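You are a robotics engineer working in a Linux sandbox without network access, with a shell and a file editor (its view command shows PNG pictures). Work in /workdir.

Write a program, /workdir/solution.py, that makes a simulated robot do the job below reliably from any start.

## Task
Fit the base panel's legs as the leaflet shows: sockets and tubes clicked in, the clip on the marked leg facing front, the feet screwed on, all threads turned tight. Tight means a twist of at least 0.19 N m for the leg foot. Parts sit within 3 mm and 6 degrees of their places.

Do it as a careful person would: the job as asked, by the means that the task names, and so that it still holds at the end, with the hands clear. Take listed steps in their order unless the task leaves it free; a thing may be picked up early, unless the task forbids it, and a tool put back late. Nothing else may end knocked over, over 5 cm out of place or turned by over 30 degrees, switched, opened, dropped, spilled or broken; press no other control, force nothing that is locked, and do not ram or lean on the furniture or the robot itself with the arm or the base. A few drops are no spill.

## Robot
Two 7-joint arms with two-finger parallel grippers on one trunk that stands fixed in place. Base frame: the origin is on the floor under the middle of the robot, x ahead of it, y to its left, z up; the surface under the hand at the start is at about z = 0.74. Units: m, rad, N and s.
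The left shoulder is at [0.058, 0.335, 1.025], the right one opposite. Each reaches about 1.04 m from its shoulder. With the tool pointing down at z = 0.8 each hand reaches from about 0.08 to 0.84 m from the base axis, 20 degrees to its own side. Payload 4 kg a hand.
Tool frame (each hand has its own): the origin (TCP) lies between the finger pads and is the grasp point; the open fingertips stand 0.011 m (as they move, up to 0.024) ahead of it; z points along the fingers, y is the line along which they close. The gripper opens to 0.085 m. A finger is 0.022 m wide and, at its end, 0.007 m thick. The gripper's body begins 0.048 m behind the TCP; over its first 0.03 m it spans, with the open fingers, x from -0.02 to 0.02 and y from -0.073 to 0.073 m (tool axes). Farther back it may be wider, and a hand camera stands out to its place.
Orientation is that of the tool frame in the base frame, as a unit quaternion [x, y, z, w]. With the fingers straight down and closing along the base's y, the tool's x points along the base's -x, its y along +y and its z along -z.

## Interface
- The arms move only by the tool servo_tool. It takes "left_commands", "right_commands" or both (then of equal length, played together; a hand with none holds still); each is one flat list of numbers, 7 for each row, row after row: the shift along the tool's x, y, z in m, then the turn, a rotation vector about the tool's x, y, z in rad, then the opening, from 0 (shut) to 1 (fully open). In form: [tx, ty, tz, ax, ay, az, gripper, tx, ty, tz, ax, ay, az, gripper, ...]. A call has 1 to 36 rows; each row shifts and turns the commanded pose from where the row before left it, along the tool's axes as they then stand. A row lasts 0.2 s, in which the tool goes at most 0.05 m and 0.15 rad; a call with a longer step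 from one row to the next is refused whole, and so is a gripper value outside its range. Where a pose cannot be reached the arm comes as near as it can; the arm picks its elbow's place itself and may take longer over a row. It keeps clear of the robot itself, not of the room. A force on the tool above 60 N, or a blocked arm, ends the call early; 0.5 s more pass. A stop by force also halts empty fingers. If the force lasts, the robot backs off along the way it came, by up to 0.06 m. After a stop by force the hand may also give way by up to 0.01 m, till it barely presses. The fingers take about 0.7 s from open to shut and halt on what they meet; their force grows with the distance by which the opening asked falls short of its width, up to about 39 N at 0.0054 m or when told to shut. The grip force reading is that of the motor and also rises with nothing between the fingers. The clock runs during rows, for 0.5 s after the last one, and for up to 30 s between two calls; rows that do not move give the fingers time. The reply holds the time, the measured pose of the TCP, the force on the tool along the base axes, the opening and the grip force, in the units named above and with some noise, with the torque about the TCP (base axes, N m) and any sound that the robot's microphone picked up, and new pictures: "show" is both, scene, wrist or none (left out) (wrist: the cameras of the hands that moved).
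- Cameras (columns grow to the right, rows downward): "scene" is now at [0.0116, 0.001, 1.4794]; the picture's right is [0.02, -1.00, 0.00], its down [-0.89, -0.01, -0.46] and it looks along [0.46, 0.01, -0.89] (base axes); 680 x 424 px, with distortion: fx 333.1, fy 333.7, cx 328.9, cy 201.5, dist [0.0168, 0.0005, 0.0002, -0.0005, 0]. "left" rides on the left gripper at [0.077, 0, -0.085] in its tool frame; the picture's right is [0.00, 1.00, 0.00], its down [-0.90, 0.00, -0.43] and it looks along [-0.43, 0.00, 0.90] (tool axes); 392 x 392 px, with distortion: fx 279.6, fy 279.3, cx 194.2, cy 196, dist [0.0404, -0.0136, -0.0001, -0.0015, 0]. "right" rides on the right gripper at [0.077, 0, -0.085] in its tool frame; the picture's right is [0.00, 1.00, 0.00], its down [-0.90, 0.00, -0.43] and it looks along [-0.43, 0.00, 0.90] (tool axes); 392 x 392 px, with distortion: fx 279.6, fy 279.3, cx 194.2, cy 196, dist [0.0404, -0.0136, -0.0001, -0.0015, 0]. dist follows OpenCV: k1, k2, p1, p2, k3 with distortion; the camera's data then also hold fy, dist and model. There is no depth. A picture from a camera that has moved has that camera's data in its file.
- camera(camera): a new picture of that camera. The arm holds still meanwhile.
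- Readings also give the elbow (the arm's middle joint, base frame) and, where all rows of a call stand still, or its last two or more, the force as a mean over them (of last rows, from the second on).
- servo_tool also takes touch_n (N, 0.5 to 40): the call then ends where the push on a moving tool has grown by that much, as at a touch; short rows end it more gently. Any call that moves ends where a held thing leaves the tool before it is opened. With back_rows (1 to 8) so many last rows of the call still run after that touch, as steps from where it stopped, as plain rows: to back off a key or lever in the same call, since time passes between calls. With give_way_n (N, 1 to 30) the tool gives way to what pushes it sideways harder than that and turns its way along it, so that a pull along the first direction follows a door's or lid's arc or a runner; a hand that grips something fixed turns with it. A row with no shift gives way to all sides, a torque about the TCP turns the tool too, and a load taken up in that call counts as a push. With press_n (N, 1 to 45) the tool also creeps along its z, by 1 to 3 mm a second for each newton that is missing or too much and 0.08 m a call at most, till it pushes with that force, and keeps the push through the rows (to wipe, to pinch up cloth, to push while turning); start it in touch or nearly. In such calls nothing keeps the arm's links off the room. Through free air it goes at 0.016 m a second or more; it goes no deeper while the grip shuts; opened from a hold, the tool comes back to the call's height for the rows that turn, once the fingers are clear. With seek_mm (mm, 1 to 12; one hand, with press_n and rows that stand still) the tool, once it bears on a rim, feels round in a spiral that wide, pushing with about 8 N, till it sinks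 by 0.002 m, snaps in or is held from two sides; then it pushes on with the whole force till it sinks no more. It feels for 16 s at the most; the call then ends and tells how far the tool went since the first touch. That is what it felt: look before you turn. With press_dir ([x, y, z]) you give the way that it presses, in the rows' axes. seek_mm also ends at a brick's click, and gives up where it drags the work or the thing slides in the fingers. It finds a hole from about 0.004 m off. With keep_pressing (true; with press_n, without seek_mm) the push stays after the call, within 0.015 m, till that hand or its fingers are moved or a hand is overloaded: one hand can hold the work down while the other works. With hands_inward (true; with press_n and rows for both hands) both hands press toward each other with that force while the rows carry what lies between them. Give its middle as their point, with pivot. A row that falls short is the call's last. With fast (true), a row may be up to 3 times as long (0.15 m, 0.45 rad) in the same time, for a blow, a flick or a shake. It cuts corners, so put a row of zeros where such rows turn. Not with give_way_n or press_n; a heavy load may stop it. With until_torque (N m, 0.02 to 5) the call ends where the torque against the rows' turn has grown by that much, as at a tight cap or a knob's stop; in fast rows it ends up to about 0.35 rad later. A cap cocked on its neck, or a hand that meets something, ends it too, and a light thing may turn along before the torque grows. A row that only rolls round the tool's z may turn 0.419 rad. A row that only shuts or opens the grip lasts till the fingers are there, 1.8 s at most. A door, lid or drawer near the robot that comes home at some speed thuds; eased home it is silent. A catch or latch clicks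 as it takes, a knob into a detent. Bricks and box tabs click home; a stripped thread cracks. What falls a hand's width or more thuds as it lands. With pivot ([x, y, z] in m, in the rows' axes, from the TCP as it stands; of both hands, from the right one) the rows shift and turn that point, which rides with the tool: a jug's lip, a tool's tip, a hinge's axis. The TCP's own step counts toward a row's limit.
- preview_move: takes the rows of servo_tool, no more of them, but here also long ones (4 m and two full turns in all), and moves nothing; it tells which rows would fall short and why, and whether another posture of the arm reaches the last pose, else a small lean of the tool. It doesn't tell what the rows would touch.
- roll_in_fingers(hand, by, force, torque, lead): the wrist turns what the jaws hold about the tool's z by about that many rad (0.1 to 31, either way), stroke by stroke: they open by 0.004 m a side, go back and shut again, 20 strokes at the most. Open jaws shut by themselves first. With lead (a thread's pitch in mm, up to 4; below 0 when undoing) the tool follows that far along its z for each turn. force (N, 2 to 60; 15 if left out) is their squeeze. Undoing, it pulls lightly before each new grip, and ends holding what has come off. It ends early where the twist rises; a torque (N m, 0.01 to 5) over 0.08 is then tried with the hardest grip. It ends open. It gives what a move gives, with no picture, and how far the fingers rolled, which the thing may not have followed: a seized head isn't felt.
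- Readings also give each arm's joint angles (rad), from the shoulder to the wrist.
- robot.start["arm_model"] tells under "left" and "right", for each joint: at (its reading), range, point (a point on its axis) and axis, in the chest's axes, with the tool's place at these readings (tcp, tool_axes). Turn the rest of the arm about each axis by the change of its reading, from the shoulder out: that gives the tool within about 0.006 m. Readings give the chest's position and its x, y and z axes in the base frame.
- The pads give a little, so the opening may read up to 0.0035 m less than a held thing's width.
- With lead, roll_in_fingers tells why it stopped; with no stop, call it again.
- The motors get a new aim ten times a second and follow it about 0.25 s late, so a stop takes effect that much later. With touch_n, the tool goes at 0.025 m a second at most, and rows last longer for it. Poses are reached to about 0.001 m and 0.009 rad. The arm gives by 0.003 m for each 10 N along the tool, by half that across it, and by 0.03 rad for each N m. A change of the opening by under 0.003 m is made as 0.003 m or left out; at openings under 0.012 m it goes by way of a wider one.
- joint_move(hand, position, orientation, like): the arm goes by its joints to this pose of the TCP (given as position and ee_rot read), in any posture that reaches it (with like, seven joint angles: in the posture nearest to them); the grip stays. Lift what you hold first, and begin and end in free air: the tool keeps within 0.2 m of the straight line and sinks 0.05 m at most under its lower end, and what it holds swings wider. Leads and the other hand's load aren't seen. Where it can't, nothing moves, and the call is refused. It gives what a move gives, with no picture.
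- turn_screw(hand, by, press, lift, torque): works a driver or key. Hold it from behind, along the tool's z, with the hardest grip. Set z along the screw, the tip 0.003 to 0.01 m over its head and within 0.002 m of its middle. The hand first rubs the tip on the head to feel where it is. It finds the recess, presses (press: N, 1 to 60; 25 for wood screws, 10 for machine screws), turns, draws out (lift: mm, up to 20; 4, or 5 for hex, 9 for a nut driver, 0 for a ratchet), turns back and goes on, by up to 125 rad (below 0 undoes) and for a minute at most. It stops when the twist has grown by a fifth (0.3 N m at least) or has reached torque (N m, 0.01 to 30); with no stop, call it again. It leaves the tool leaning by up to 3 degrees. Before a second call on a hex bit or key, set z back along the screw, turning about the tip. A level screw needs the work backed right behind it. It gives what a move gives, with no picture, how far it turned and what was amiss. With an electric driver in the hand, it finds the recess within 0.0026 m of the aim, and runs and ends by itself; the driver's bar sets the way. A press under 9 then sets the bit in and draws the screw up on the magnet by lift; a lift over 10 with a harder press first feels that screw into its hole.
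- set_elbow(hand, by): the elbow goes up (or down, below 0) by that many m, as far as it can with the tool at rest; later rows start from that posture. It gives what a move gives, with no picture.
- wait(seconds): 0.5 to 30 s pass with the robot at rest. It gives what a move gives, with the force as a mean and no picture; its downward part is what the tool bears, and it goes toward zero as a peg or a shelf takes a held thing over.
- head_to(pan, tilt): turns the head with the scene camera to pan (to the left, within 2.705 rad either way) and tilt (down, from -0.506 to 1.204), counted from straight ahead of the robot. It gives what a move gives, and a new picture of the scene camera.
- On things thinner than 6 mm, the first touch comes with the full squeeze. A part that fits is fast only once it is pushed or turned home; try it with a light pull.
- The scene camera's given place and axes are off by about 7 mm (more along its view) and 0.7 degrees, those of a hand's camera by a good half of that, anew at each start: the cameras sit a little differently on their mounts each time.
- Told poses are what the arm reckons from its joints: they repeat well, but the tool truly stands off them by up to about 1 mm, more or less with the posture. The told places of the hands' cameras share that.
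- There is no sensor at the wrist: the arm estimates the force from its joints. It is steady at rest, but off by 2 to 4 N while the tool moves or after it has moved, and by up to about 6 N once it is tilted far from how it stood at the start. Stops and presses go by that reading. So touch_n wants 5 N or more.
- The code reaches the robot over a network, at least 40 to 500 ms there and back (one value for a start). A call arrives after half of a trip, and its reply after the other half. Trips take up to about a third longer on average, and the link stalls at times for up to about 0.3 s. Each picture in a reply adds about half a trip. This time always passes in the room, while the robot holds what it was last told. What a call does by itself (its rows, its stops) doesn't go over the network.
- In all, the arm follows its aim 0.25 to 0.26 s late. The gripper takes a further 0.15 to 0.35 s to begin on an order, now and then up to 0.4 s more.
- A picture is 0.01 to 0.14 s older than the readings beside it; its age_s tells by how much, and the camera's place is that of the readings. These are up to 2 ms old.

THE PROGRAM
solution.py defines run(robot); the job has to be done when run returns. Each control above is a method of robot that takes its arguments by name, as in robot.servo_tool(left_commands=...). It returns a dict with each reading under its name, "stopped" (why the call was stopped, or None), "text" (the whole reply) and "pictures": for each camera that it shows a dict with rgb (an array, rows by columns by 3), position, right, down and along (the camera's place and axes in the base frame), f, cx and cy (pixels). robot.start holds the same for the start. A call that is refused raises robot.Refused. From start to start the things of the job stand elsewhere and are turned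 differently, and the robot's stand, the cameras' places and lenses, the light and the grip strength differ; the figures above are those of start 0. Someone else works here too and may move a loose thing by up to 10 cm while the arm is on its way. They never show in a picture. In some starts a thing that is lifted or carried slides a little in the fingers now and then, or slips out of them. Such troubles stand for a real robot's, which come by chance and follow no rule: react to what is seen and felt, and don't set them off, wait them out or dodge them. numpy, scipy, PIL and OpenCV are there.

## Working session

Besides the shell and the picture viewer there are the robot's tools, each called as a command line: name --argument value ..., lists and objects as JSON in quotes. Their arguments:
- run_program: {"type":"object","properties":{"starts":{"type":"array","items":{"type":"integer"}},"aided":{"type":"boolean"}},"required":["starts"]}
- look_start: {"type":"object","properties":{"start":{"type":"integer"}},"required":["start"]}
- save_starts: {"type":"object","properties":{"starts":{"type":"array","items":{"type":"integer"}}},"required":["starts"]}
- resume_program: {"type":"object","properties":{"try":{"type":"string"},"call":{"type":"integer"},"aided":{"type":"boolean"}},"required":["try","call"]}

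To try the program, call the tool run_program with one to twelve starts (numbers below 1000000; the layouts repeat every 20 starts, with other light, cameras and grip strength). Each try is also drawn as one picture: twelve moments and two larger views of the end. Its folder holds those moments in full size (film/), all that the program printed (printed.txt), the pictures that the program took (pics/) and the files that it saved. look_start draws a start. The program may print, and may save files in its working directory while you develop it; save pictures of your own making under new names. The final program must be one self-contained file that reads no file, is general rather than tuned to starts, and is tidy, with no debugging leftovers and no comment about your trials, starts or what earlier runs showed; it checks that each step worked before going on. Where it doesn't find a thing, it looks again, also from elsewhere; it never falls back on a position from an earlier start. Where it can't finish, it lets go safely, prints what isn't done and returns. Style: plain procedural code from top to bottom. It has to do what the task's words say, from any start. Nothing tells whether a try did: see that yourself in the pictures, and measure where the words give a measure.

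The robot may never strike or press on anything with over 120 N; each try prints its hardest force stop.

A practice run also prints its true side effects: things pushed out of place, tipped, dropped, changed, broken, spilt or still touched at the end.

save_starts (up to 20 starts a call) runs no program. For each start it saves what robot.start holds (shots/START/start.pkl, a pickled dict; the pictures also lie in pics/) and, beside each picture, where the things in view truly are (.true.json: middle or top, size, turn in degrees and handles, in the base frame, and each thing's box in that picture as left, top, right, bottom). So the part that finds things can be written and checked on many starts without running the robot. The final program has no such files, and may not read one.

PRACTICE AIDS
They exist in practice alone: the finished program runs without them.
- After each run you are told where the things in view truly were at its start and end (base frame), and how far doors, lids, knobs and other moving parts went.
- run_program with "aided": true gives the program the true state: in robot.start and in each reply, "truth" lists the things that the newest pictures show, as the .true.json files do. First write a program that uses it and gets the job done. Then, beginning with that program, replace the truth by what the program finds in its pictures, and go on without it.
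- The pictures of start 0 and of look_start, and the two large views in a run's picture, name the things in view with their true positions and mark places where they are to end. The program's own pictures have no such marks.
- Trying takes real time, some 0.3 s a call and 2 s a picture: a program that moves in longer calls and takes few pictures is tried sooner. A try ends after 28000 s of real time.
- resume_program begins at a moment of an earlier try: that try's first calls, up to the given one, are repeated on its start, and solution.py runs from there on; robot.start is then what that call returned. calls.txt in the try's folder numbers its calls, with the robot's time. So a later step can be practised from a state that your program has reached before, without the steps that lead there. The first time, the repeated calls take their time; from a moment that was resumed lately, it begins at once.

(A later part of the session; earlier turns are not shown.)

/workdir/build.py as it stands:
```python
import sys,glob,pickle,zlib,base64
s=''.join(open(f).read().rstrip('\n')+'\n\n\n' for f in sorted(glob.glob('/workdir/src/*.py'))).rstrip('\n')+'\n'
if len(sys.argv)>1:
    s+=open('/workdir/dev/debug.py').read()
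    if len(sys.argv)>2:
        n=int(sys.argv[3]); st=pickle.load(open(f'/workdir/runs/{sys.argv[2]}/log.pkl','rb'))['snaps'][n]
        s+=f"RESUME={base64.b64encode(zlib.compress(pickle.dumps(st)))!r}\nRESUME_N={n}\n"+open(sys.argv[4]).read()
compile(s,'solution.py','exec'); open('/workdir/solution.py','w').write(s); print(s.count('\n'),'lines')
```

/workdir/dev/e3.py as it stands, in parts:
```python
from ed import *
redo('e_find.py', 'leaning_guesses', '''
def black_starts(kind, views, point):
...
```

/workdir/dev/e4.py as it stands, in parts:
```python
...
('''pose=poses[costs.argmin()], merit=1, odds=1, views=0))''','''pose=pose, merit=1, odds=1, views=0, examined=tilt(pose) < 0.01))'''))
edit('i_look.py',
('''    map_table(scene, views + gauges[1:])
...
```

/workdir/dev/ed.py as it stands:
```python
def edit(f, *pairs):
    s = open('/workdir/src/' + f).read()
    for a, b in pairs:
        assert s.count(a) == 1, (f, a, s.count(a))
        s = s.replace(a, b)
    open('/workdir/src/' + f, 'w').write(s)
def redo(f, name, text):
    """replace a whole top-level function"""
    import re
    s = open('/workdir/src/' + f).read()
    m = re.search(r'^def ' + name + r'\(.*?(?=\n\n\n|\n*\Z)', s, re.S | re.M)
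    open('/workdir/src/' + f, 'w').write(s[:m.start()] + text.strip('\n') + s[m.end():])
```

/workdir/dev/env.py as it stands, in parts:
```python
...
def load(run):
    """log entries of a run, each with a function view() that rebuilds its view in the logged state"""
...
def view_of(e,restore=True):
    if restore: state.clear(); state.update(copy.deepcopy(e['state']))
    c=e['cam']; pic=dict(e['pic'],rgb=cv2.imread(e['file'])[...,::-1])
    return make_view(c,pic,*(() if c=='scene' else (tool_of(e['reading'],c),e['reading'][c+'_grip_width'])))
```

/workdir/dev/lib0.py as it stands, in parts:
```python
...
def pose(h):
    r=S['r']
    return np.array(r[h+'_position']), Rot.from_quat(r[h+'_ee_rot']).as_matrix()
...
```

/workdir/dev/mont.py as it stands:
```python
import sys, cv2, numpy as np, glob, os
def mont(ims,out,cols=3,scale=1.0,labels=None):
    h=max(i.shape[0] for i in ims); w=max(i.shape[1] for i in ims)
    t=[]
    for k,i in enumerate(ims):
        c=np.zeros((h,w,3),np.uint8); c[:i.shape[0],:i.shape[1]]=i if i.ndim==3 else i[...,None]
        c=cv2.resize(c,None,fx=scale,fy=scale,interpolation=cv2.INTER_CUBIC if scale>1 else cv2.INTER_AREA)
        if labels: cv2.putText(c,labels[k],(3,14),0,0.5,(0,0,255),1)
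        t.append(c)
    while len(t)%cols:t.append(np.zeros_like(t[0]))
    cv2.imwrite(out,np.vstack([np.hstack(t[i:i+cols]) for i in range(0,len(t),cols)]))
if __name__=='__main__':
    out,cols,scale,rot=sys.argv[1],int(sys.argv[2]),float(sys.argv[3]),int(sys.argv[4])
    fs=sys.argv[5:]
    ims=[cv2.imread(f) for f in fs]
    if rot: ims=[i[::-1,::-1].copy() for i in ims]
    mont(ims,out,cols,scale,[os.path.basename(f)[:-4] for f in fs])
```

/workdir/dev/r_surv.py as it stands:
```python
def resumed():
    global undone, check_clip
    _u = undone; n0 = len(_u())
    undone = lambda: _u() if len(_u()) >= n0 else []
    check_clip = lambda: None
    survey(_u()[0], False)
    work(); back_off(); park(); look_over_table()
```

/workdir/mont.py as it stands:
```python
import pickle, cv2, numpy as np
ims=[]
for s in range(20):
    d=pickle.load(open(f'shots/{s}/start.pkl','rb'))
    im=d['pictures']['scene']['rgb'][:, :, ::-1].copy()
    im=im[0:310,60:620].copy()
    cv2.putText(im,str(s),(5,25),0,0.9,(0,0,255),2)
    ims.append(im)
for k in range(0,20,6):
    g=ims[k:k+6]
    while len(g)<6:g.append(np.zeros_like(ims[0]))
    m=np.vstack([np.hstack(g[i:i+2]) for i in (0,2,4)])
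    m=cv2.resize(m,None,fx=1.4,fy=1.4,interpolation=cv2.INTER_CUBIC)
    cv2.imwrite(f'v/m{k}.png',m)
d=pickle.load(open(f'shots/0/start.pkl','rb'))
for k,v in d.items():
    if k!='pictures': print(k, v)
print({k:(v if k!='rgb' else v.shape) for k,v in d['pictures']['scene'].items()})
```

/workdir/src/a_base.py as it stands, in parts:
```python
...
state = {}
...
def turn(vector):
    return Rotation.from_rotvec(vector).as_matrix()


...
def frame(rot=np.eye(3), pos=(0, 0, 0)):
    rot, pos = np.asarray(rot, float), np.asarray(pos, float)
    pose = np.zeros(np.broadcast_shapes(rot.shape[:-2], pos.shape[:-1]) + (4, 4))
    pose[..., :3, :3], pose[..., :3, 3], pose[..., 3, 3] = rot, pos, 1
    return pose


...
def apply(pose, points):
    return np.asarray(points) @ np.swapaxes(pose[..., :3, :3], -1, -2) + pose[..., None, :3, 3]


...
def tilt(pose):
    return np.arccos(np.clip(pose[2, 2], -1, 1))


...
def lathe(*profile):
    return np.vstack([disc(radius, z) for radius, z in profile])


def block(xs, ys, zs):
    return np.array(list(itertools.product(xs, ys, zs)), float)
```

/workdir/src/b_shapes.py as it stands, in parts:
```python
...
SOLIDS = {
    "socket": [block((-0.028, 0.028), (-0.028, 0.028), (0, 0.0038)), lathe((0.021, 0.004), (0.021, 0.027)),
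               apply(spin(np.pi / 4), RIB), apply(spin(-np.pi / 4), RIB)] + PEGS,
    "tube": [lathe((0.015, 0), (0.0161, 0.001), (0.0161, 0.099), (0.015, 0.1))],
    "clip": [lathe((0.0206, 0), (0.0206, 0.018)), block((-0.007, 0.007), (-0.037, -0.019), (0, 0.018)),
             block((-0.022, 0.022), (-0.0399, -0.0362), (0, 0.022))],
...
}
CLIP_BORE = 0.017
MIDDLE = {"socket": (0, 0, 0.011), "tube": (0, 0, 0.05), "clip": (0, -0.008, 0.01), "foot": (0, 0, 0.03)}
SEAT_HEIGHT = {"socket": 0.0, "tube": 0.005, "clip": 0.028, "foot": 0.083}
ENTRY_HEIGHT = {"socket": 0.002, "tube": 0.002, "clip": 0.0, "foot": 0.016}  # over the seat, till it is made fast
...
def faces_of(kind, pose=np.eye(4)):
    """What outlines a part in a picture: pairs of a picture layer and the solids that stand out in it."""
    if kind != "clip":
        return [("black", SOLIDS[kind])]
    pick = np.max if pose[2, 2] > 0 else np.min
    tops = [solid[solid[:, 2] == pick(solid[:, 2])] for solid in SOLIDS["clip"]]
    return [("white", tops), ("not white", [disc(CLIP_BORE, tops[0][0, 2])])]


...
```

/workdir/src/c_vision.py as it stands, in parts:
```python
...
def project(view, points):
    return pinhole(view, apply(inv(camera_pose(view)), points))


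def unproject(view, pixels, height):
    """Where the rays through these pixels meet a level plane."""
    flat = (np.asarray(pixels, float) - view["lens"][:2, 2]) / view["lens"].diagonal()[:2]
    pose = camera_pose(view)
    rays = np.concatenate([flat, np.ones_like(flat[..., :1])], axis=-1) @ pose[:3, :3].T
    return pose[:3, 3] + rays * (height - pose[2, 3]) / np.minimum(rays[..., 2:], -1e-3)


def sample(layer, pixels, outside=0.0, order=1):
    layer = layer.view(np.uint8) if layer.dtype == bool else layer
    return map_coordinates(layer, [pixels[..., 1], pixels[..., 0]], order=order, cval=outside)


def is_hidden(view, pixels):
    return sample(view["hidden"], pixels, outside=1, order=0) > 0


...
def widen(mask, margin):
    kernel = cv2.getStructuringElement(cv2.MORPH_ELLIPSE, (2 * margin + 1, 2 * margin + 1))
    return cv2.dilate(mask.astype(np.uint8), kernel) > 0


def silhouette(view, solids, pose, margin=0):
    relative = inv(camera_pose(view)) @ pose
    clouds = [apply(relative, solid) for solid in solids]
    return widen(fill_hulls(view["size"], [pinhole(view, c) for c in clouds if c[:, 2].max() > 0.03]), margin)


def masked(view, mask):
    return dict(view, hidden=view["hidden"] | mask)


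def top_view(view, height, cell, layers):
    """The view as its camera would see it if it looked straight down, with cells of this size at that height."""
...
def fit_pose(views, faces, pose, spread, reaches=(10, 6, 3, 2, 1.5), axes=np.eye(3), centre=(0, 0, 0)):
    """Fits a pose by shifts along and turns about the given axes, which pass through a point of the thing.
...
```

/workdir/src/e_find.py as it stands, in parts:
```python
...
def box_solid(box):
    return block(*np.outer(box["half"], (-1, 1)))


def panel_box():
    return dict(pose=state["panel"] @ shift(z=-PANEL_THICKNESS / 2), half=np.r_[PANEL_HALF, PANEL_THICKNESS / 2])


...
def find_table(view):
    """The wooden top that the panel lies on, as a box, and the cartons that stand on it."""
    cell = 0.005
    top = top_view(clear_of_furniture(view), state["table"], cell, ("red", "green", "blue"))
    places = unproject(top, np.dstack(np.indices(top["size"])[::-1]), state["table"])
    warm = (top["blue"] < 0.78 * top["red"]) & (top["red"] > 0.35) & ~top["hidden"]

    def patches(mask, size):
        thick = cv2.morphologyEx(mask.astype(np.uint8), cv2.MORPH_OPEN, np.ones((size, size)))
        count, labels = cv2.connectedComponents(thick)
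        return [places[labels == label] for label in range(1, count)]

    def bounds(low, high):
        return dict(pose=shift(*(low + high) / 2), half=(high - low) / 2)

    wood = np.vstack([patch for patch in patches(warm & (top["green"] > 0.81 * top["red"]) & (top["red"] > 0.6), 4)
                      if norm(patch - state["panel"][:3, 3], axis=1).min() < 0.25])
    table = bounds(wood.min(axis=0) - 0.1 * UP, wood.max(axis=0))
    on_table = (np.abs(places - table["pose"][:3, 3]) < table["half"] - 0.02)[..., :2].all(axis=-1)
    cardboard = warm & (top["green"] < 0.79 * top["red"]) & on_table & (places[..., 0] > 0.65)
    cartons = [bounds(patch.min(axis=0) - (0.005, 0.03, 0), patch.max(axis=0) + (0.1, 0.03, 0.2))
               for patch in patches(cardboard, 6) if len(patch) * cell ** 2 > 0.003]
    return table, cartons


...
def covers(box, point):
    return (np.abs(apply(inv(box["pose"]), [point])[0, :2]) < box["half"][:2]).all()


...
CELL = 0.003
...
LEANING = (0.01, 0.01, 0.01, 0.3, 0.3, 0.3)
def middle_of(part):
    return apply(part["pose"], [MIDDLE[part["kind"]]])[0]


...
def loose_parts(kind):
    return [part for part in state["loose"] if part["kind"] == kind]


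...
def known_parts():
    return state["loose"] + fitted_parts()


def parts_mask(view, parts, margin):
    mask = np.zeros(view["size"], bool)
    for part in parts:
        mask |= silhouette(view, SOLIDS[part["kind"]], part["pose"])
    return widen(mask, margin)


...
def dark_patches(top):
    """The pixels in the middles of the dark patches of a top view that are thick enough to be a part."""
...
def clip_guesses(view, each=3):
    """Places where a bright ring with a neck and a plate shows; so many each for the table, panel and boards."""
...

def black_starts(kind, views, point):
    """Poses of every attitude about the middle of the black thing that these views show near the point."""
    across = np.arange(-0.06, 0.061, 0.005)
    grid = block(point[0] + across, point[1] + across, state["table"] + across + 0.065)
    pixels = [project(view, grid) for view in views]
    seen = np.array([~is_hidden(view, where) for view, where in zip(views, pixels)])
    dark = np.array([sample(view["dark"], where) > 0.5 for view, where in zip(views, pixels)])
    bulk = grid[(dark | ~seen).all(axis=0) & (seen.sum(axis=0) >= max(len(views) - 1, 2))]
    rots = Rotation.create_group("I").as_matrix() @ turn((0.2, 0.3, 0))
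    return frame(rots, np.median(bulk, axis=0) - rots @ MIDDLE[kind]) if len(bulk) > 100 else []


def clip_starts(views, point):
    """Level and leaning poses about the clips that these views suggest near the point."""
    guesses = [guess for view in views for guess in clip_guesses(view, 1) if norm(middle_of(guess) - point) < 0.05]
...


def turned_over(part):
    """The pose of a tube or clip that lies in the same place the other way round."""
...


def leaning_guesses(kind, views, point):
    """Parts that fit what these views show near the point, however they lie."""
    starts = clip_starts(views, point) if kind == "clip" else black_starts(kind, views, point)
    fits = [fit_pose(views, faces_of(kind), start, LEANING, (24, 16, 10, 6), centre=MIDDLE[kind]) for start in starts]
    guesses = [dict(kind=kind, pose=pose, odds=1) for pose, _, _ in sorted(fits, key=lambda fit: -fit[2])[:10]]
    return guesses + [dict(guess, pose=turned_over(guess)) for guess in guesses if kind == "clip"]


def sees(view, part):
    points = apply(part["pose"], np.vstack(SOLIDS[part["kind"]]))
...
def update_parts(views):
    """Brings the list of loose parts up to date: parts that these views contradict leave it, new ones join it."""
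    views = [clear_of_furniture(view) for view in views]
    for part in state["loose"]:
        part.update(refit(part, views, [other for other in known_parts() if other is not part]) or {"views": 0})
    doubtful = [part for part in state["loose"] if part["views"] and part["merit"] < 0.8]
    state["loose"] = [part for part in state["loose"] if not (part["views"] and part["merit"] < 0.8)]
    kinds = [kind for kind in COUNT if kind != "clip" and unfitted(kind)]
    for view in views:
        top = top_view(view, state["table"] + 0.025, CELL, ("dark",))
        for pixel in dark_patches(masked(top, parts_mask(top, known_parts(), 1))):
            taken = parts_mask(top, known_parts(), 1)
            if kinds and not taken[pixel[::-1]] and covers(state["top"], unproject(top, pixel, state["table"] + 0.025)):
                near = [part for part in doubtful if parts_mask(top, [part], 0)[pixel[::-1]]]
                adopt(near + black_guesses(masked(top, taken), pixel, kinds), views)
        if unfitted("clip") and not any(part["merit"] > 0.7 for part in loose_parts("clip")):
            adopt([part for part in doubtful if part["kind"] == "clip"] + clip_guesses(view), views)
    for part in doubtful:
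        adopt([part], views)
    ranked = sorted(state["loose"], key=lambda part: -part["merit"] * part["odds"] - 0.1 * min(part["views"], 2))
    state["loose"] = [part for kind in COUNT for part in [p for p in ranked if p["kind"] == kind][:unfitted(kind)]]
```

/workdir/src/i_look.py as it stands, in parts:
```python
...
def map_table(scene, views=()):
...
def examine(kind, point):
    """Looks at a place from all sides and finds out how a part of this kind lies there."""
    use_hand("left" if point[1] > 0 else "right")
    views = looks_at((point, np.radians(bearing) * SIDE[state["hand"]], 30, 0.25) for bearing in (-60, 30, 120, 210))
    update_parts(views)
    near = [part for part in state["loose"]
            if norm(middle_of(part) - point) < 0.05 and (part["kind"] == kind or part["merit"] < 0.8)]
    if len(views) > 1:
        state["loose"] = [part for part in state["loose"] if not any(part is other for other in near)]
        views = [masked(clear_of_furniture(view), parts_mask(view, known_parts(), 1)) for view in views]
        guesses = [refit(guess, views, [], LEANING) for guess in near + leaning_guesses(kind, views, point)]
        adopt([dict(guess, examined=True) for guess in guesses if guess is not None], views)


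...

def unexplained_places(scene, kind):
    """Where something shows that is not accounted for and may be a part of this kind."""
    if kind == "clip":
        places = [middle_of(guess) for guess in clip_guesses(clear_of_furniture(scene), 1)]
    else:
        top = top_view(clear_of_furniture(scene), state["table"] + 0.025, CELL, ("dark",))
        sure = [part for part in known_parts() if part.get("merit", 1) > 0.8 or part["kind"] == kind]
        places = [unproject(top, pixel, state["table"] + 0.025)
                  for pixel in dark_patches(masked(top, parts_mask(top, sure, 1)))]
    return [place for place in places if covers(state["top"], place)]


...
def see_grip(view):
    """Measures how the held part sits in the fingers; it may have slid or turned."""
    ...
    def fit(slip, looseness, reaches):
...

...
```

View /workdir/v/tmp.png

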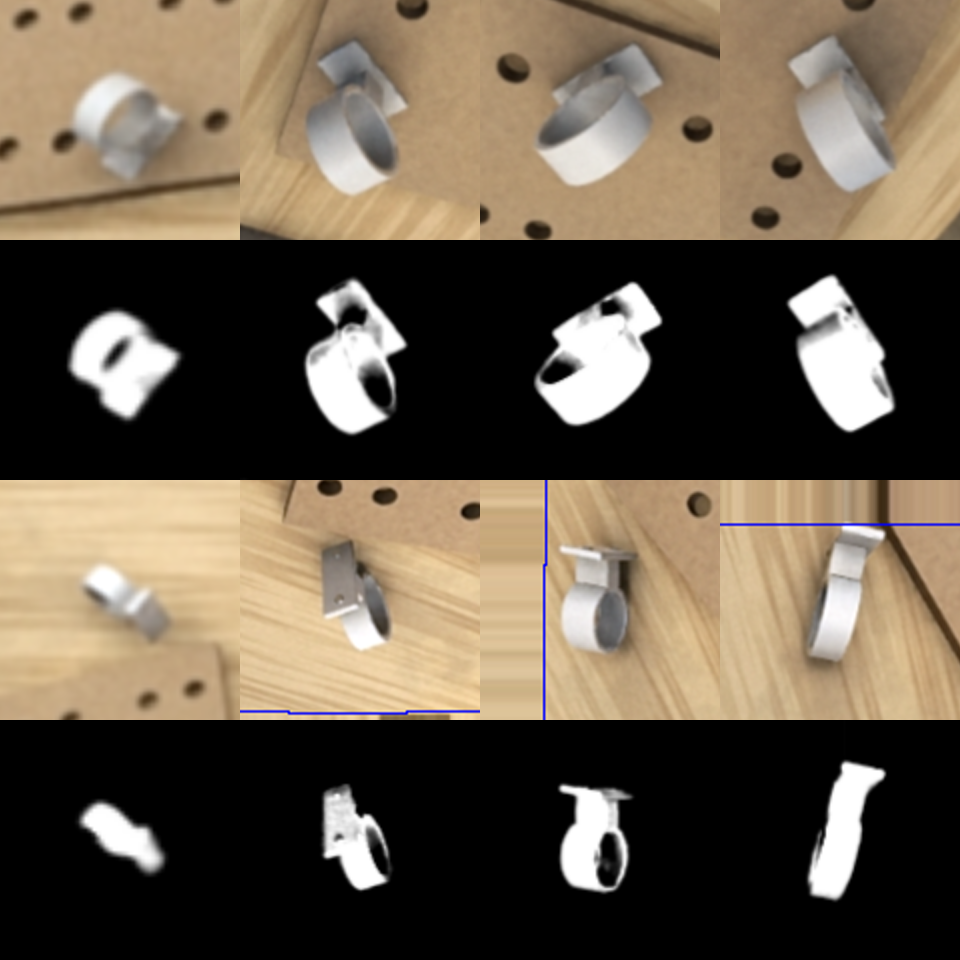

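```bash
cd /workdir/dev && cat > e5.py <<'EOF'
from ed import *
edit('b_shapes.py',
('''        return [("black", SOLIDS[kind])]
''','''        return [("black", SOLIDS[kind])]
    if abs(pose[2, 2]) < 0.6:
        return [("pale", SOLIDS[kind])]
'''))
redo('e_find.py','dark_patches','''
def patches(top, layer, thickness):
    """The pixels in the middles of those patches in a layer of a top view that are thick enough to be a part."""
    depth = cv2.distanceTransform(((top[layer] > 0.5) & ~top["hidden"]).astype(np.uint8), cv2.DIST_L2, 5) * CELL
    depth[widen(depth > 0.045, round(0.045 / CELL))] = 0
    middles = []
    while depth.max() > thickness / 2:
        middles.append(cv2.minMaxLoc(depth)[3])
        cv2.circle(depth, middles[-1], round(0.03 / CELL), 0, -1)
    return middles
''')
redo('e_find.py','black_starts','''
def carved_starts(kind, views, point):
    """Poses of every attitude about the middle of the black or pale thing that these views show near the point."""
    across = np.arange(-0.06, 0.061, 0.005)
    grid = block(point[0] + across, point[1] + across, state["table"] + across + 0.065)
    if kind == "clip":
        views = [clear_of(view, [panel_box()]) for view in views]
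    pixels = [project(view, grid) for view in views]
    seen = np.array([~is_hidden(view, where) for view, where in zip(views, pixels)])
    shows = np.array([sample(view[TINT[kind]], where) > 0.5 for view, where in zip(views, pixels)])
    bulk = grid[(shows | ~seen).all(axis=0) & (seen.sum(axis=0) >= max(len(views) - 1, 2))]
    rots = Rotation.create_group("I").as_matrix() @ turn((0.2, 0.3, 0))
    return list(frame(rots, np.median(bulk, axis=0) - rots @ MIDDLE[kind])) if len(bulk) > 60 else []
''')
redo('e_find.py','leaning_guesses','''
def leaning_guesses(kind, views, point):
    """Parts that fit what these views show near the point, however they lie."""
    starts = carved_starts(kind, views, point) + (clip_starts(views, point) if kind == "clip" else [])
    fits = [fit_pose(views, faces_of(kind, start), start, LEANING, (24, 16, 10, 6), centre=MIDDLE[kind])
            for start in starts]
    guesses = [dict(kind=kind, pose=pose, odds=1) for pose, _, _ in sorted(fits, key=lambda fit: -fit[2])[:10]]
    return guesses + [dict(guess, pose=turned_over(guess)) for guess in guesses if kind == "clip"]
''')
redo('e_find.py','clear_of_furniture','''
def clear_of(view, boxes):
    for box in boxes:
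        view = masked(view, silhouette(view, [box_solid(box)], box["pose"], 2))
    return view


def clear_of_furniture(view):
    return clear_of(view, state["furniture"])
''')
edit('e_find.py',
('''dark_patches(masked(top, parts_mask(top, known_parts(), 1))):''','''patches(masked(top, parts_mask(top, known_parts(), 1)), "dark", 0.022):'''),
('''    def patches(mask, size):''','''    def areas(mask, size):'''),
('''for patch in patches(warm & (top["green"] > 0.81''','''for patch in areas(warm & (top["green"] > 0.81'''),
('''for patch in patches(cardboard, 6)''','''for patch in areas(cardboard, 6)'''))
edit('b_shapes.py',('''CLIP_BORE = 0.017
''','''CLIP_BORE = 0.017
TINT = {"socket": "dark", "tube": "dark", "clip": "pale", "foot": "dark"}  # the picture layer that each part fills
'''))
redo('i_look.py','unexplained_places','''
def unexplained_places(scene, kind):
    """Where something shows that is not accounted for and may be a part of this kind."""
    height, scene = state["table"] + 0.025, clear_of_furniture(scene)
    top = top_view(clear_of(scene, [panel_box()] * (kind == "clip")), height, CELL, [TINT[kind]])
    sure = [part for part in known_parts() if part.get("merit", 1) > 0.8 or part["kind"] == kind]
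    pixels = patches(masked(top, parts_mask(top, sure, 1)), TINT[kind], 0.014 if kind == "clip" else 0.022)
    places = [unproject(top, pixel, height) for pixel in pixels]
    places += [middle_of(guess) for guess in clip_guesses(scene, 1)] if kind == "clip" else []
    return [place for place in places if covers(state["top"], place)]
''')
EOF
python e5.py; cat > t_side2.py <<'EOF'
import env
from env import *
for run,n in (('026_start41',384),('026_start42',428)):
    e=[e for e in load(run) if e['n']==n][0]; v=view_of(e); map_table(v)
    print(run,np.round(unexplained_places(v,'clip'),3).tolist(),[t['centre'] for t in e['truth'] if t['name'].endswith('clip')])
L=load('026_start42'); V=[view_of(e) for e in L if e['n'] in (443,464,466)]
env.use_hand=lambda h:None; env.looks_at=lambda x:V; t0=time.time()
examine('clip',np.array([.45,.37,.765])); print([(p['merit'],middle_of(p),np.degrees(tilt(p['pose'])),p['pose'][:3,2]) for p in loose_parts('clip')],time.time()-t0)
EOF
export OPENBLAS_NUM_THREADS=1; python t_side2.py; (timeout 500 python t_exam.py '026_start4[46]' clip > /tmp/ex.txt 2>&1 &); timeout 500 python t_exam.py '026_start41' clip 2>&1 | head -7 | cut -c1-200; cat /tmp/ex.txt | cut -c1-200
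```

```text
026_start41 [[0.317, 0.379, 0.765], [0.341, 0.403, 0.765], [0.325, 0.406, 0.75], [0.465, 0.01, 0.768], [0.331, -0.126, 0.775], [0.319, 0.4, 0.762]] [[0.325, 0.377, 0.782]]
026_start42 [[0.449, 0.358, 0.765], [0.428, 0.095, 0.768], [0.294, 0.236, 0.762], [0.205, -0.193, 0.775]] [[0.45, 0.361, 0.761]]
[(np.float64(0.7126614458720049), array([0.4519, 0.3624, 0.7611]), np.float64(90.71825374122096), array([-0.8505,  0.5258, -0.0125]))] 20.24116563796997
start41 284 clip 4 true tilt 0 [('clip', 0.96, 0, [-0.2, 0.7, -0.7])] up/down [0.96 0.86] 17.8s
start41 310 clip 4 true tilt 0 [('clip', 0.97, 0, [-0.7, 0.3, -0.4])] up/down [0.97 0.87] 17.6s
start41 368 clip 4 true tilt 0 [('clip', 0.96, 0, [-0.1, 0.7, -0.6])] up/down [0.96 0.87] 18.9s
start41 394 clip 4 true tilt 90 [('clip', 0.83, 90, [-0.4, -0.5, -0.2])] up/down [0.31 0.83] 27.6s
start41 403 clip 4 true tilt 90 [] up/down [0.19 0.2 ] 24.9s
start41 415 clip 4 true tilt 90 [] up/down [0.3  0.31] 23.7s
start41 427 clip 4 true tilt 90 [('clip', 0.86, 90, [-0.3, -0.4, -0.1])] up/down [0.33 0.86] 27.3s
start44 282 clip 4 true tilt 0 [('clip', 0.94, 0, [-0.2, 0.3, 0.2])] up/down [0.94 0.84] 18.2s
start44 307 clip 4 true tilt 0 [('clip', 0.93, 0, [-0.2, -0.7, -0.2])] up/down [0.93 0.83] 17.3s
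start44 359 clip 4 true tilt 176 [('clip', 0.96, 176, [-0.6, 0.1, 0.1])] up/down [0.86 0.96] 15.9s
start44 384 clip 4 true tilt 176 [('clip', 0.97, 176, [-0.0, 0.8, 0.5])] up/down [0.87 0.97] 16.7s
start44 410 clip 4 true tilt 176 [('clip', 0.97, 176, [-0.7, 1.0, 0.3])] up/down [0.87 0.97] 14.7s
start44 435 clip 4 true tilt 0 [('clip', 0.86, 0, [-0.7, 0.1, -0.2])] up/down [0.86 0.8 ] 16.5s
start46 277 clip 4 true tilt 0 [('clip', 0.95, 0, [-1.3, -0.7, -0.2])] up/down [0.95 0.86] 15.2s
start46 303 clip 4 true tilt 7 [('clip', 0.95, 7, [-0.9, -0.5, -0.1])] up/down [0.95 0.82] 16.5s
start46 355 clip 4 true tilt 0 [('clip', 0.95, 0, [-0.6, -0.4, -0.2])] up/down [0.95 0.86] 14.4s
```

```bash
cd /workdir && grep -n " survey$" runs/026_start41/trace.txt | sed -n 5p; grep -n " survey$" runs/026_start42/trace.txt | sed -n 3p; python dev/lint.py; python build.py d 026_start41 381 dev/r_surv.py
```

```text
270: 381  926.8 survey
274: 425  960.8 survey
[]
unused ['run']
2094 lines
```

resume_program --try "026_start41" --call 381 --aided true

```text
start 41: the program ran to its end; ended at 1127 s after 80 calls; force stops 0; side effects: none; picture: runs/027_start41/film.png
truly, at the start (base frame, m): unit base panel middle [0.464, 0.071, 0.749], turned -86.0 degrees; leg clip middle [0.515, 0.35, 0.751], turned 90.0 degrees; leg socket middle [0.323, 0.438, 0.761], turned -81.0 degrees; leg tube middle [0.617, 0.309, 0.79], turned -117.0 degrees; leg foot middle [0.278, -0.216, 0.759], turned 88.0 degrees; leg socket middle [0.336, 0.354, 0.761], turned -81.0 degrees; leg tube middle [0.561, -0.217, 0.79], turned -100.0 degrees; leg foot middle [0.679, -0.276, 0.764], turned -77.0 degrees; leg socket middle [0.407, 0.451, 0.761], turned -81.0 degrees; leg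 tube middle [0.638, 0.378, 0.756], turned -15.0 degrees; leg foot middle [0.457, -0.355, 0.764], turned -31.0 degrees; leg socket middle [0.42, 0.367, 0.761], turned -81.0 degrees; leg tube middle [0.605, -0.302, 0.756], turned 31.0 degrees; leg foot middle [0.306, -0.375, 0.764], turned 12.0 degrees; socket board middle [0.371, 0.403, 0.746], turned -81.0 degrees; foot board middle [0.395, -0.22, 0.752], turned -90.0 degrees
truly, at the end (base frame, m): unit base panel middle [0.464, 0.071, 0.749], turned -86.0 degrees; leg clip middle [0.356, 0.199, 0.797], turned -87.0 degrees; leg socket middle [0.365, 0.2, 0.767], turned -86.0 degrees; leg tube middle [0.545, 0.212, 0.813], turned -112.0 degrees; leg foot middle [0.278, -0.216, 0.759], turned 88.0 degrees; leg socket middle [0.545, 0.212, 0.767], turned 94.0 degrees; leg tube middle [0.564, -0.057, 0.813], turned 19.0 degrees; leg foot middle [0.678, -0.277, 0.764], turned -77.0 degrees; leg socket middle [0.384, -0.07, 0.767], turned -86.0 degrees; leg tube middle [0.365, 0.2, 0.813], turned -48.0 degrees; leg foot middle [0.457, -0.355, 0.764], turned -31.0 degrees; leg socket middle [0.564, -0.057, 0.767], turned -86.0 degrees; leg tube middle [0.384, -0.07, 0.813], turned -48.0 degrees; leg foot middle [0.306, -0.375, 0.764], turned 12.0 degrees; socket board middle [0.371, 0.403, 0.746], turned -81.0 degrees
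Setback: the clip is not home.
fitted 9 t 1126.4 calls 461
```

```bash
cd /workdir && cut -c1-190 runs/027_start41/trace.txt | sed 's/np.float64//g; s/array//g' | grep -v "^ *[0-9]* *[0-9.]*  *off" | head -60; python build.py d 026_start42 425 dev/r_surv.py
```

```text
 381  926.8 survey
 384  932.3 standing clip 2 scene None true z 0.782 yaw -122.0
 394  968.6 examine clip [0.32  0.379 0.765] [('clip', (0.87), 'err [-0.3 -0.3 -0.1] tilt 90.1/90 yaw -0.3')] true (([0.325, 0.377, 0.782]), 90)
 394  968.6 surveyed clip [([0.324, 0.376, 0.784], (0.87), 90)] true [([0.325, 0.377, 0.782], 90)]
 394  968.6 ===== clip loose ffffc cpu 37
 394  968.6 take left [0.3242 0.3758 0.7837] tilt 90 leg None cost 7.1
 396 1001.9 locate 1 merit 0.92 err [-0.7 -0.1 -0.3] tilt 89.7/90 yaw 0.3 n 5
 398 1010.1 locate 2 merit 0.93 err [-0.4 -0.1  0.1] tilt 89.6/90 yaw 0.3 n 5
 402 1017.7    close_on/slide {'touch_n': 8} p [0.3298 0.3862 0.8016] F [-1.8 -1.4  0.5] M [ 0.19 -0.19  0.3 ] w 0.0551 j7 2.238 []
 403 1019.7 grip slant 42 lean 48 w 0.0408 f 39.4 [0.045  0.1113 0.0859]
 405 1021.6 see_grip d [2.4 0.  0.5] [-0.   7.7  0. ] err [2.3 0.6 2.7] tilt 97.3/90 yaw 0.2
 405 1021.6 put_down
 408 1033.4    put_down/slide {'touch_n': 6} p [0.6099 0.3802 0.7776] F [-2.8 -0.3  0.7] M [-0.04 -0.12  0.63] w 0.0408 j7 -0.716 []
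 410 1036.2 ===== clip loose ffffc cpu 45
 410 1036.2 take left [0.61   0.36   0.7686] tilt 0 leg 2 cost 0.4
 412 1040.0 locate 1 merit 0.97 err [-0.4 -0.1 -0.6] tilt 0.0/0 yaw -0.4 n 5
 414 1047.9 locate 2 merit 0.92 err [-0.4 -0.2 -0.5] tilt 0.1/0 yaw -0.3 n 5
 418 1054.1    close_on/slide {'touch_n': 8} p [0.6112 0.3653 0.7621] F [-0.8  0.2  0.9] M [ 0.05 -0.2   0.18] w 0.0745 j7 0.075 []
 419 1055.9 grip slant 18 lean 18 w 0.0605 f 40.1 [-0.2322  0.4868  0.0996]
 421 1057.8 see_grip d [-1.3 -0.7  0.6] [ 0.3 -0.1  0.1] err [-1.5  0.1  1.6] tilt 0.3/0 yaw 0.5
 421 1057.8 set_in 2 0
 422 1063.1 hover slant 18 [0.    0.    0.127]
 423 1063.1 see_grip d [-0.4 -0.3  0.2] [-0.1 -0.4 -0.1] err [-2.   0.1  1. ] tilt 0.4/0 yaw 0.3
 423 1063.1 panel d [0.2 0.7] -0.2 err [0.2 0.9] -0.2
 423 1063.1 seat 2 [-0.1  0. ] [0.3653 0.2006 0.786 ]
 426 1068.3    lower/slide {'touch_n': 7} p [0.3562 0.1963 0.8835] F [0.4 1.4 0.1] M [-0.06 -0.05  0.13] w 0.0605 j7 0.499 ["stopped in row 5 (left hand): the force on the tool changed by as
 427 1070.2    lower/press {'press_n': 12} p [0.3562 0.1959 0.8833] F [-1.2  4.3 12.3] M [ 0.37 -0.07  0.2 ] w 0.0605 j7 0.485 []
 429 1073.8 hover slant 17 [ 0.    -0.     0.127]
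 430 1073.8 see_grip d [ 0.2  0.2 -0.4] [-0.2 -0.2 -0.2] err [-1.2  0.2  0.4] tilt 0.3/1 yaw 0.0
 430 1073.8 panel d [-0.1  0.1] 0.1 err [0.2 0.9] -0.1
 430 1073.8 seat 2 [-0.1  0. ] [0.365  0.2005 0.786 ]
 430 1073.8 set_in -> False h 126.9
 430 1073.8 set_in 2 0
 431 1076.2 hover slant 17 [0.    0.    0.127]
 432 1076.2 see_grip d [-0.1 -0.  -0. ] [-0.1  0.1 -0.1] err [-0.9  0.1  1.2] tilt 0.3/1 yaw 0.2
 432 1076.2 panel d [0.  0.2] -0.0 err [0.2 1.1] -0.1
 432 1076.2 seat 2 [-0.1  0. ] [0.3651 0.2007 0.786 ]
 435 1081.3    lower/slide {'touch_n': 7} p [0.3551 0.1962 0.8834] F [0.9 1.2 1.1] M [-0.17 -0.04  0.04] w 0.0605 j7 0.504 ["stopped in row 5 (left hand): the force on the tool changed by as
 436 1083.2    lower/press {'press_n': 12} p [0.3551 0.1965 0.8676] F [1.1 4.8 1.8] M [-0.29  0.15  0.37] w 0.0605 j7 0.473 []
 437 1085.5    lower/slide {'touch_n': 12} p [0.3553 0.1963 0.8539] F [ 0.1  1.6 -0.2] M [-0.15  0.01  0.04] w 0.0605 j7 0.445 ["stopped in row 8 (left hand): the force on the tool changed b
 437 1085.5 set_in -> True h 45.0
 437 1085.5 make_fast
 438 1086.6    make_fast/slide {'touch_n': 7} p [0.3553 0.1965 0.8539] F [ 0.4  0.9 -0.4] M [-0.09  0.05  0.03] w 0.0605 j7 0.452 []
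 441 1089.6 panel d [-0.2 -0.3] 0.0 err [0.  0.8] -0.1
 441 1089.6 standing clip 2 left z -1.0 yaw 4.0 true z 0.797 yaw 3.0
 441 1089.6 !! make_fast the clip is not home
 441 1089.6 back_off
 442 1091.4 survey
 445 1098.1 surveyed clip [] true []
 445 1098.1 make_fast
 445 1098.1 grip_standing
 448 1105.6 panel d [0.  0.4] -0.0 err [0.  1.2] -0.1
 448 1105.6 seat 2 [-0. -0.] [0.3651 0.2008 0.786 ]
 448 1105.6 standing clip 2 left z -0.2 yaw 3.9 true z 0.797 yaw 3.0
 452 1111.7    close_on/slide {'touch_n': 8} p [0.3563 0.1932 0.8064] F [-0.1  0.3  0. ] M [-0.16  0.06  0.07] w 0.0745 j7 0.098 []
 453 1113.7 grip slant 42 lean 42 w 0.0605 f 40.0 [ 0.1092 -0.0459 -0.1427]
 454 1114.7    make_fast/slide {'touch_n': 7} p [0.356  0.1934 0.8068] F [ 0.2  0.2 -0.5] M [ 0.1  -0.03  0.13] w 0.0605 j7 0.108 []
 457 1117.7 panel d [-0.1 -0.2] -0.0 err [-0.1  0.9] -0.2
 457 1117.7 standing clip 2 left z -0.6 yaw -0.5 true z 0.797 yaw -1.0
 457 1117.7 back_off
2094 lines
```

resume_program --try "026_start42" --call 425 --aided true

```text
start 42: the program ran to its end; ended at 1184 s after 80 calls; force stops 0; side effects: none; picture: runs/028_start42/film.png
truly, at the start (base frame, m): unit base panel middle [0.426, 0.036, 0.749], turned -93.0 degrees; leg clip middle [0.555, 0.45, 0.751], turned -58.0 degrees; leg socket middle [0.273, 0.371, 0.761], turned -73.0 degrees; leg tube middle [0.576, 0.292, 0.79], turned -81.0 degrees; leg foot middle [0.263, -0.222, 0.767], turned -91.0 degrees; leg socket middle [0.298, 0.29, 0.761], turned -73.0 degrees; leg tube middle [0.502, -0.251, 0.79], turned -78.0 degrees; leg foot middle [0.299, -0.428, 0.764], turned -88.0 degrees; leg socket middle [0.354, 0.396, 0.761], turned -73.0 degrees; leg tube middle [0.46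, 0.33, 0.756], turned 89.0 degrees; leg foot middle [0.348, -0.223, 0.767], turned -91.0 degrees; leg socket middle [0.379, 0.315, 0.761], turned -73.0 degrees; leg tube middle [0.618, -0.259, 0.756], turned -10.0 degrees; leg foot middle [0.496, -0.38, 0.764], turned -85.0 degrees; foot board middle [0.305, -0.265, 0.752], turned -91.0 degrees; leaflet middle [0.715, 0.052, 0.873], turned -88.0 degrees
truly, at the end (base frame, m): unit base panel middle [0.427, 0.036, 0.749], turned -93.0 degrees; leg clip middle [0.335, 0.177, 0.797], turned -95.0 degrees; leg socket middle [0.344, 0.175, 0.767], turned 86.0 degrees; leg tube middle [0.329, -0.094, 0.813], turned -153.0 degrees; leg foot middle [0.263, -0.222, 0.767], turned -91.0 degrees; leg socket middle [0.524, 0.166, 0.767], turned 87.0 degrees; leg tube middle [0.509, -0.104, 0.813], turned 128.0 degrees; leg foot middle [0.299, -0.428, 0.764], turned -88.0 degrees; leg socket middle [0.329, -0.094, 0.767], turned -93.0 degrees; leg tube middle [0.344, 0.175, 0.813], turned 12.0 degrees; leg foot middle [0.348, -0.223, 0.767], turned -91.0 degrees; leg socket middle [0.509, -0.104, 0.767], turned -93.0 degrees; leg tube middle [0.524, 0.166, 0.813], turned 119.0 degrees; leg foot middle [0.496, -0.38, 0.764], turned -85.0 degrees; socket board middle [0.326, 0.343, 0.746], turned -73.0 degrees
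Setback: the clip is not home.
fitted 9 t 1183.6 calls 505
```

```bash
cd /workdir && python - <<'EOF'
import glob,re,numpy as np
for f in sorted(glob.glob('runs/02[1368]_*/trace.txt')):
    L=open(f).read().split('\n'); on=False; o=[]
    for l in L:
        if '=====' in l: on='===== clip' in l
        if not on: continue
        if 'DROP' in l: o=[]
        if ' grip slant' in l: o.append('G'+l.split('slant')[1].split()[0])
        if 'see_grip' in l and 'err' in l: o.append(re.sub(r'\s+',' ',l.split('err')[1].split('tilt')[0].strip()))
        if 'lower/press' in l: o.append('press')
        if 'set_in ->' in l: o.append(l.split('->')[1].strip())
        if 'standing clip' in l and 'None' not in l: o.append('Y'+l.split('yaw')[1].split()[0]+'/'+l.split('yaw')[-1].strip())
    print(f[5:16],' '.join(o)[:230])
EOF
```

```text
021_start12 G12 [-0.3 0.8 0.6] [-0.2 0.2 0.9] True h 15.9 Y0.9/0.0
021_start13 G6 [-1.2 -0.2 1.1] [-1.3 0.4 0.7] press True h 16.2 Y4.6/4.0 Y4.6/4.0 G42 Y-1.2/-1.0
021_start14 G12 [-1.3 -0.1 1.1] [-3.3 -0.1 2.7] press [-2.3 -0.3 2.6] False h 97.5 G4 [-1.2 -0.2 1.5] G17 [-0. 0.1 -0.3] [-0.6 0.6 1.2] True h 15.1 Y-4.7/-5.0 Y-6.2/-5.0 G42 Y0.3/1.0
021_start15 G0 [-0. -0.2 0.9] [-0.3 0.4 0.1] True h 15.7 Y6.5/6.0 Y6.1/6.0 G42 Y0.5/0.0
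021_start16 G0 [-0.2 -0.3 -0.9] [-0.5 -0.6 0.1] True h 16.0 Y1.3/1.0
021_start17 G0 [-1.4 0.2 1.7] [-1.4 -0.1 1.2] True h 15.3 Y-2.7/-2.0
021_start18 G0 [-0.6 -0.4 0.7] [-0.7 0.6 0.8] True h 15.4 Y-0.7/-1.0
021_start19 G6 [-0.9 -0.4 1.2] [-0.6 -0. 1.5] True h 15.2 Y-4.2/-4.0 Y-4.0/-4.0 G42 Y0.2/0.0
023_start20 G1 [-0.3 0.6 1.8] [-0.3 0.5 0.8] press True h 16.1 Y6.0/6.0 Y6.3/6.0 G42 Y-0.8/-1.0
023_start21 G0 [-0.5 -0.2 0.5] [-0.8 0.3 0.4] press [ 0.1 -0.3 0.5] False h 97.6 [-0.4 -0.4 0.7] press [-1.1 0. 0.6] False h 97.4 [-1.2 -0.4 0.9] True h 14.8 Y-2.0/-2.0
023_start22 G0 [0.5 0.1 0.9] [-0.5 0.2 0.6] True h 15.4 Y-2.9/-3.0 Y-2.7/-3.0 G42 Y-0.5/-1.0
023_start23 G24 [-0.6 -1.3 -1. ] [-0.9 0. 0.7] True h 15.9 Y6.9/7.0 Y7.6/7.0 G42 Y-0.4/0.0
023_start24 G0 [-0.9 -0.2 1.4] [-0.7 -0. 0.8] True h 15.5 Y-8.0/-8.0 Y-7.4/-8.0 G42 Y-0.7/-1.0
023_start25 G12 [-0.1 1.4 -0.3] [-1.1 0.7 -0.6] press [-1. 1.4 0.3] False h 98.1 [-1. 1.1 0.8] True h 17.6 Y-7.1/-8.0 Y-7.8/-8.0 G42 Y-0.1/0.0
023_start26 G0 [ 0.2 -0.1 1.4] [-0.7 0.4 0.8] press True h 16.7 Y-8.4/-9.0 Y-8.3/-9.0 G42 Y0.5/0.0
023_start27 G0 [-1.4 -0.6 1.7] [-1. -0.7 0.9] press True h 16.5 Y1.7/0.0
023_start28 G12 [-0.7 0.7 0.6] [-3. 0.2 4.6] press True h 15.2 Y1.4/1.0
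023_start29 
023_start30 G12 [ 0. -0.4 -1.3] G18 [-0.4 -0.2 0.4] [-0.8 -0. 0.5] True h 16.9 Y-2.5/-3.0
023_start31 G0 [-0.2 -0.4 0.9] [-0.4 -0.2 0.7] press True h 15.8 Y1.8/1.0
026_start41 
026_start42 
026_start44 G4 [-0.4 -0.6 -0.6] G4 [0.7 0.1 0.3] G62 [ 0.4 -0.7 -0. ] G0 [-0. 0.7 0.7] [-0.8 -0.5 0.6] True h 15.6 Y-6.0/-6.0 Y-6.0/-6.0 G42 Y0.1/-1.0
026_start46 G12 [ 0.7 -1.1 -0.7] [-0.3 -0.7 0.2] True h 16.5 Y-0.6/0.0
026_start49 G6 [-1.2 0.2 2.3] [-2.7 -0.5 2.2] True h 12.9 Y1.0/1.0
026_start50 G1 [-0.9 0.2 1. ] [-0.8 0.2 0.5] True h 16.0 Y-0.2/0.0
028_start42 G5 [-0.3 0.5 0.2] G0 [-0.3 -0.6 0.2] [-1.1 -0. 1. ] press True h 16.1 Y11.0/10.0 Y11.4/10.0 G42 Y-0.5/-2.0
```

```bash
cd /workdir/dev && cat > t_clipbias.py <<'EOF'
import env
from env import *
D=[]
for run in sorted(glob.glob('/workdir/runs/02[136]_*')):
    for e in load(run.split('/')[-1]):
        h=e['state'].get('held')
        if h and h['kind']=='clip' and e['cam']!='scene' and e['stack'][-2] in ('take','set_in') and e['truth']:
            T=[t for t in e['truth'] if t['name'].endswith('clip')]
            if T and T[0]['tilt']<10: D.append((e,T[0]))
print(len(D)); V=[view_of(e) for e,_ in D]
for ring,bore,py,px in ((0.0206,0.017,0,0),(0.0204,0.017,0,0),(0.0204,0.0168,0,0),(0.0206,0.0167,0,0),(0.0204,0.0168,0.0003,0.0002),(0.0204,0.017,0.0003,0.0002)):
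    SOLIDS['clip']=[lathe((ring, 0), (ring, 0.018)), block((-0.007, 0.007), (-0.037, -0.019), (0, 0.018)), block((-0.022+px, 0.022-px), (-0.0399+py, -0.0362), (0, 0.022))]; env.CLIP_BORE=bore
    E=[]
    for (e,T),v in zip(D,V):
        state.clear(); state.update(copy.deepcopy(e['state'])); see_grip(v)
        pose=v['tool']@state['held']['grip']; E.append(v['tool'][:3,:3].T@(apply(pose,[(0,-0.0098,0.011)])[0]-T['centre'])*1e3)
    E=np.array(E); print(ring,bore,py,px,'median',np.median(E,0).round(2),'mad',np.median(abs(E-np.median(E,0)),0).round(2),flush=True)
EOF
OPENBLAS_NUM_THREADS=1 timeout 550 python t_clipbias.py
```

```text
72
0.0206 0.017 0 0 median [-0.65 -0.06  0.76] mad [0.4  0.31 0.37]
0.0204 0.017 0 0 median [-0.5  -0.09  0.59] mad [0.46 0.32 0.39]
0.0204 0.0168 0 0 median [-0.53 -0.09  0.65] mad [0.46 0.34 0.36]
0.0206 0.0167 0 0 median [-0.76 -0.04  0.76] mad [0.39 0.34 0.28]
0.0204 0.0168 0.0003 0.0002 median [-0.5  -0.08  0.6 ] mad [0.44 0.35 0.38]
0.0204 0.017 0.0003 0.0002 median [-0.46 -0.08  0.55] mad [0.47 0.32 0.37]
```

```bash
cd /workdir && sed -i 's/lathe((0.0206, 0), (0.0206, 0.018))/lathe((0.0204, 0), (0.0204, 0.018))/' src/b_shapes.py; grep -n -B9 -A1 "!! close_on\|!! go the hand has fallen" runs/026_start44/trace.txt | sed 's/np.float64//g; s/array//g' | cut -c1-330; grep -n -B6 "!! close_on" runs/026_start46/trace.txt | cut -c1-250
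```

```text
376- 554 1361.0 feels_tight True idle 0.22 M 0.99 {('foot', 0): (0.0)}
377- 555 1362.2   off set_grip/play 1 [0. 0. 0.] [-0.     0.     0.026] q0 [ 0.227  0.887 -0.948  1.375  0.731  1.241 -0.777] q [ 0.229  0.885 -0.942  1.375  0.728  1.237 -0.799] model [ 0.57 -0.32  1.1  -0.5 ] [0.474 0.019 0.888] [ 0.01  0.   -1.  ]
378- 557 1363.8 panel d [ 0.5 -0.2] 0.1 err [-0.5 -0. ] -0.3
379- 557 1363.8 standing foot 0 right z 0.7 yaw 0.0 true z 0.865 yaw -150.0
380- 557 1363.8 ===== foot loose fff cpu 211
381- 557 1363.8 take right [ 0.6498 -0.4458  0.7702] tilt 0 leg 1 cost 0.0
382- 559 1371.6 locate 1 merit 0.93 err [-0.   0.2  1. ] tilt 0.3/0 n 3
383- 561 1377.2 locate 2 merit 0.96 err [0.4 0.4 0.8] tilt 0.5/0 n 3
384- 565 1383.3    slide/play {'touch_n': 8} p [ 0.6521 -0.4464  0.7887] F [ 1.9  1.2 -0.3] M [-0.15  0.19  0.28] w 0.0724 j7 -0.129 []
385: 567 1386.7 !! close_on the fingers have missed the foot
386- 567 1386.7 !! take the fingers have missed the foot
--
400- 590 1447.0 grip slant 30 lean 36 w 0.0576 f 42.4 [-0.3791 -0.0649  0.7032]
401- 592 1448.8 see_grip d [ 0.   0.1 -0.2] [-0.  -0.   0.2] err [-0.4 -1.2 -0.9] tilt 65.8/66
402- 592 1448.8 set_in 2 30
403- 593 1451.8    go/play {} p [ 0.5734 -0.447   0.9651] F [ 2.8  0.  -3. ] M [-0.02  0.65  0.03] w 0.0576 j7 0.253 ['right hand out of reach, approached as far as the arm can: row 5 (row 5: joint 6 at its end (1 is at the shoulder); short by 0.027 m and 0.0 rad)']
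404- 593 1451.8   off go/play 32 [-378.3  -56.6 -306.2] [-0.125 -0.677  2.181] q0 [-0.29   1.148 -0.377  0.766  0.377  1.792  0.04 ] q [-0.141  1.031  0.119  0.56   0.026  2.056  0.253] model [0.47 0.44 0.95 1.88] [ 0.364 -0.005  0.941] [-0.31  0.5  -0.81]
405- 594 1452.7    go/play {} p [ 0.5729 -0.4475  0.971 ] F [ 2.2 -1.4 -2.5] M [ 0.07  0.62 -0.02] w 0.0576 j7 0.234 ['right hand out of reach, approached as far as the arm can: row 1 (row 1: joint 6 at its end (1 is at the shoulder); short by 0.014 m and 0.017 rad)']
406- 594 1452.7   off go/play 27 [-375.   -57.2 -311. ] [-0.137 -0.671  2.181] q0 [-0.141  1.031  0.119  0.56   0.026  2.056  0.253] q [-0.159  1.019  0.054  0.564  0.07   2.054  0.234] model [0.47 0.44 0.95 1.88] [ 0.364 -0.005  0.941] [-0.31  0.5  -0.81]
407- 595 1453.5    go/play {} p [ 0.5727 -0.4473  0.9767] F [ 2.7 -1.7 -3.5] M [ 0.07  0.75 -0.04] w 0.0576 j7 0.234 ['right hand out of reach, approached as far as the arm can: row 1 (row 1: joint 6 at its end (1 is at the shoulder); short by 0.014 m and 0.017 rad)']
408- 595 1453.5   off go/play 27 [-371.4  -57.3 -315.5] [-0.148 -0.665  2.179] q0 [-0.159  1.019  0.054  0.564  0.07   2.054  0.234] q [-0.159  1.007  0.054  0.567  0.07   2.054  0.234] model [0.47 0.44 0.95 1.88] [ 0.364 -0.005  0.941] [-0.31  0.5  -0.81]
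409: 595 1453.5 !! go the hand has fallen short of its goal
410- 595 1453.5 !! hover the hand has fallen short of its goal
377- 496 1267.1 take right [ 0.4725 -0.3813  0.77  ] tilt 0 leg 3 cost 0.0
378- 497 1273.2   off go/play 21 [-0.2 -2.5 -0.6] [ 0.002 -0.004  0.   ] q0 [ 0.639  0.92  -1.028  0.977  0.747  1.567 -0.621] q [-0.78   0.925 -1.391  1.859  1.026  1.321  0.686] model [ 0.44 -0.46  0.9   1.19] [ 0.471 -0.355  0.882] [ 0.   -0.08 -1
379- 497 1273.2 go calls 1 q [-0.78   0.925 -1.391  1.859  1.026  1.321  0.686] model [ 0.44 -0.46  0.9   1.19]
380- 498 1273.2 locate 1 merit 0.91 err [-0.3  1.   0.7] tilt 0.4/0 n 1
381- 500 1279.0 locate 2 merit 0.94 err [-0.1  0.4  0.3] tilt 0.4/0 n 1
382- 504 1285.6    slide/play {'touch_n': 8} p [ 0.4723 -0.3818  0.7888] F [1.8 0.1 1.3] M [0.11 0.31 0.05] w 0.0723 j7 -1.175 []
383: 506 1288.9 !! close_on the fingers have missed the foot
```

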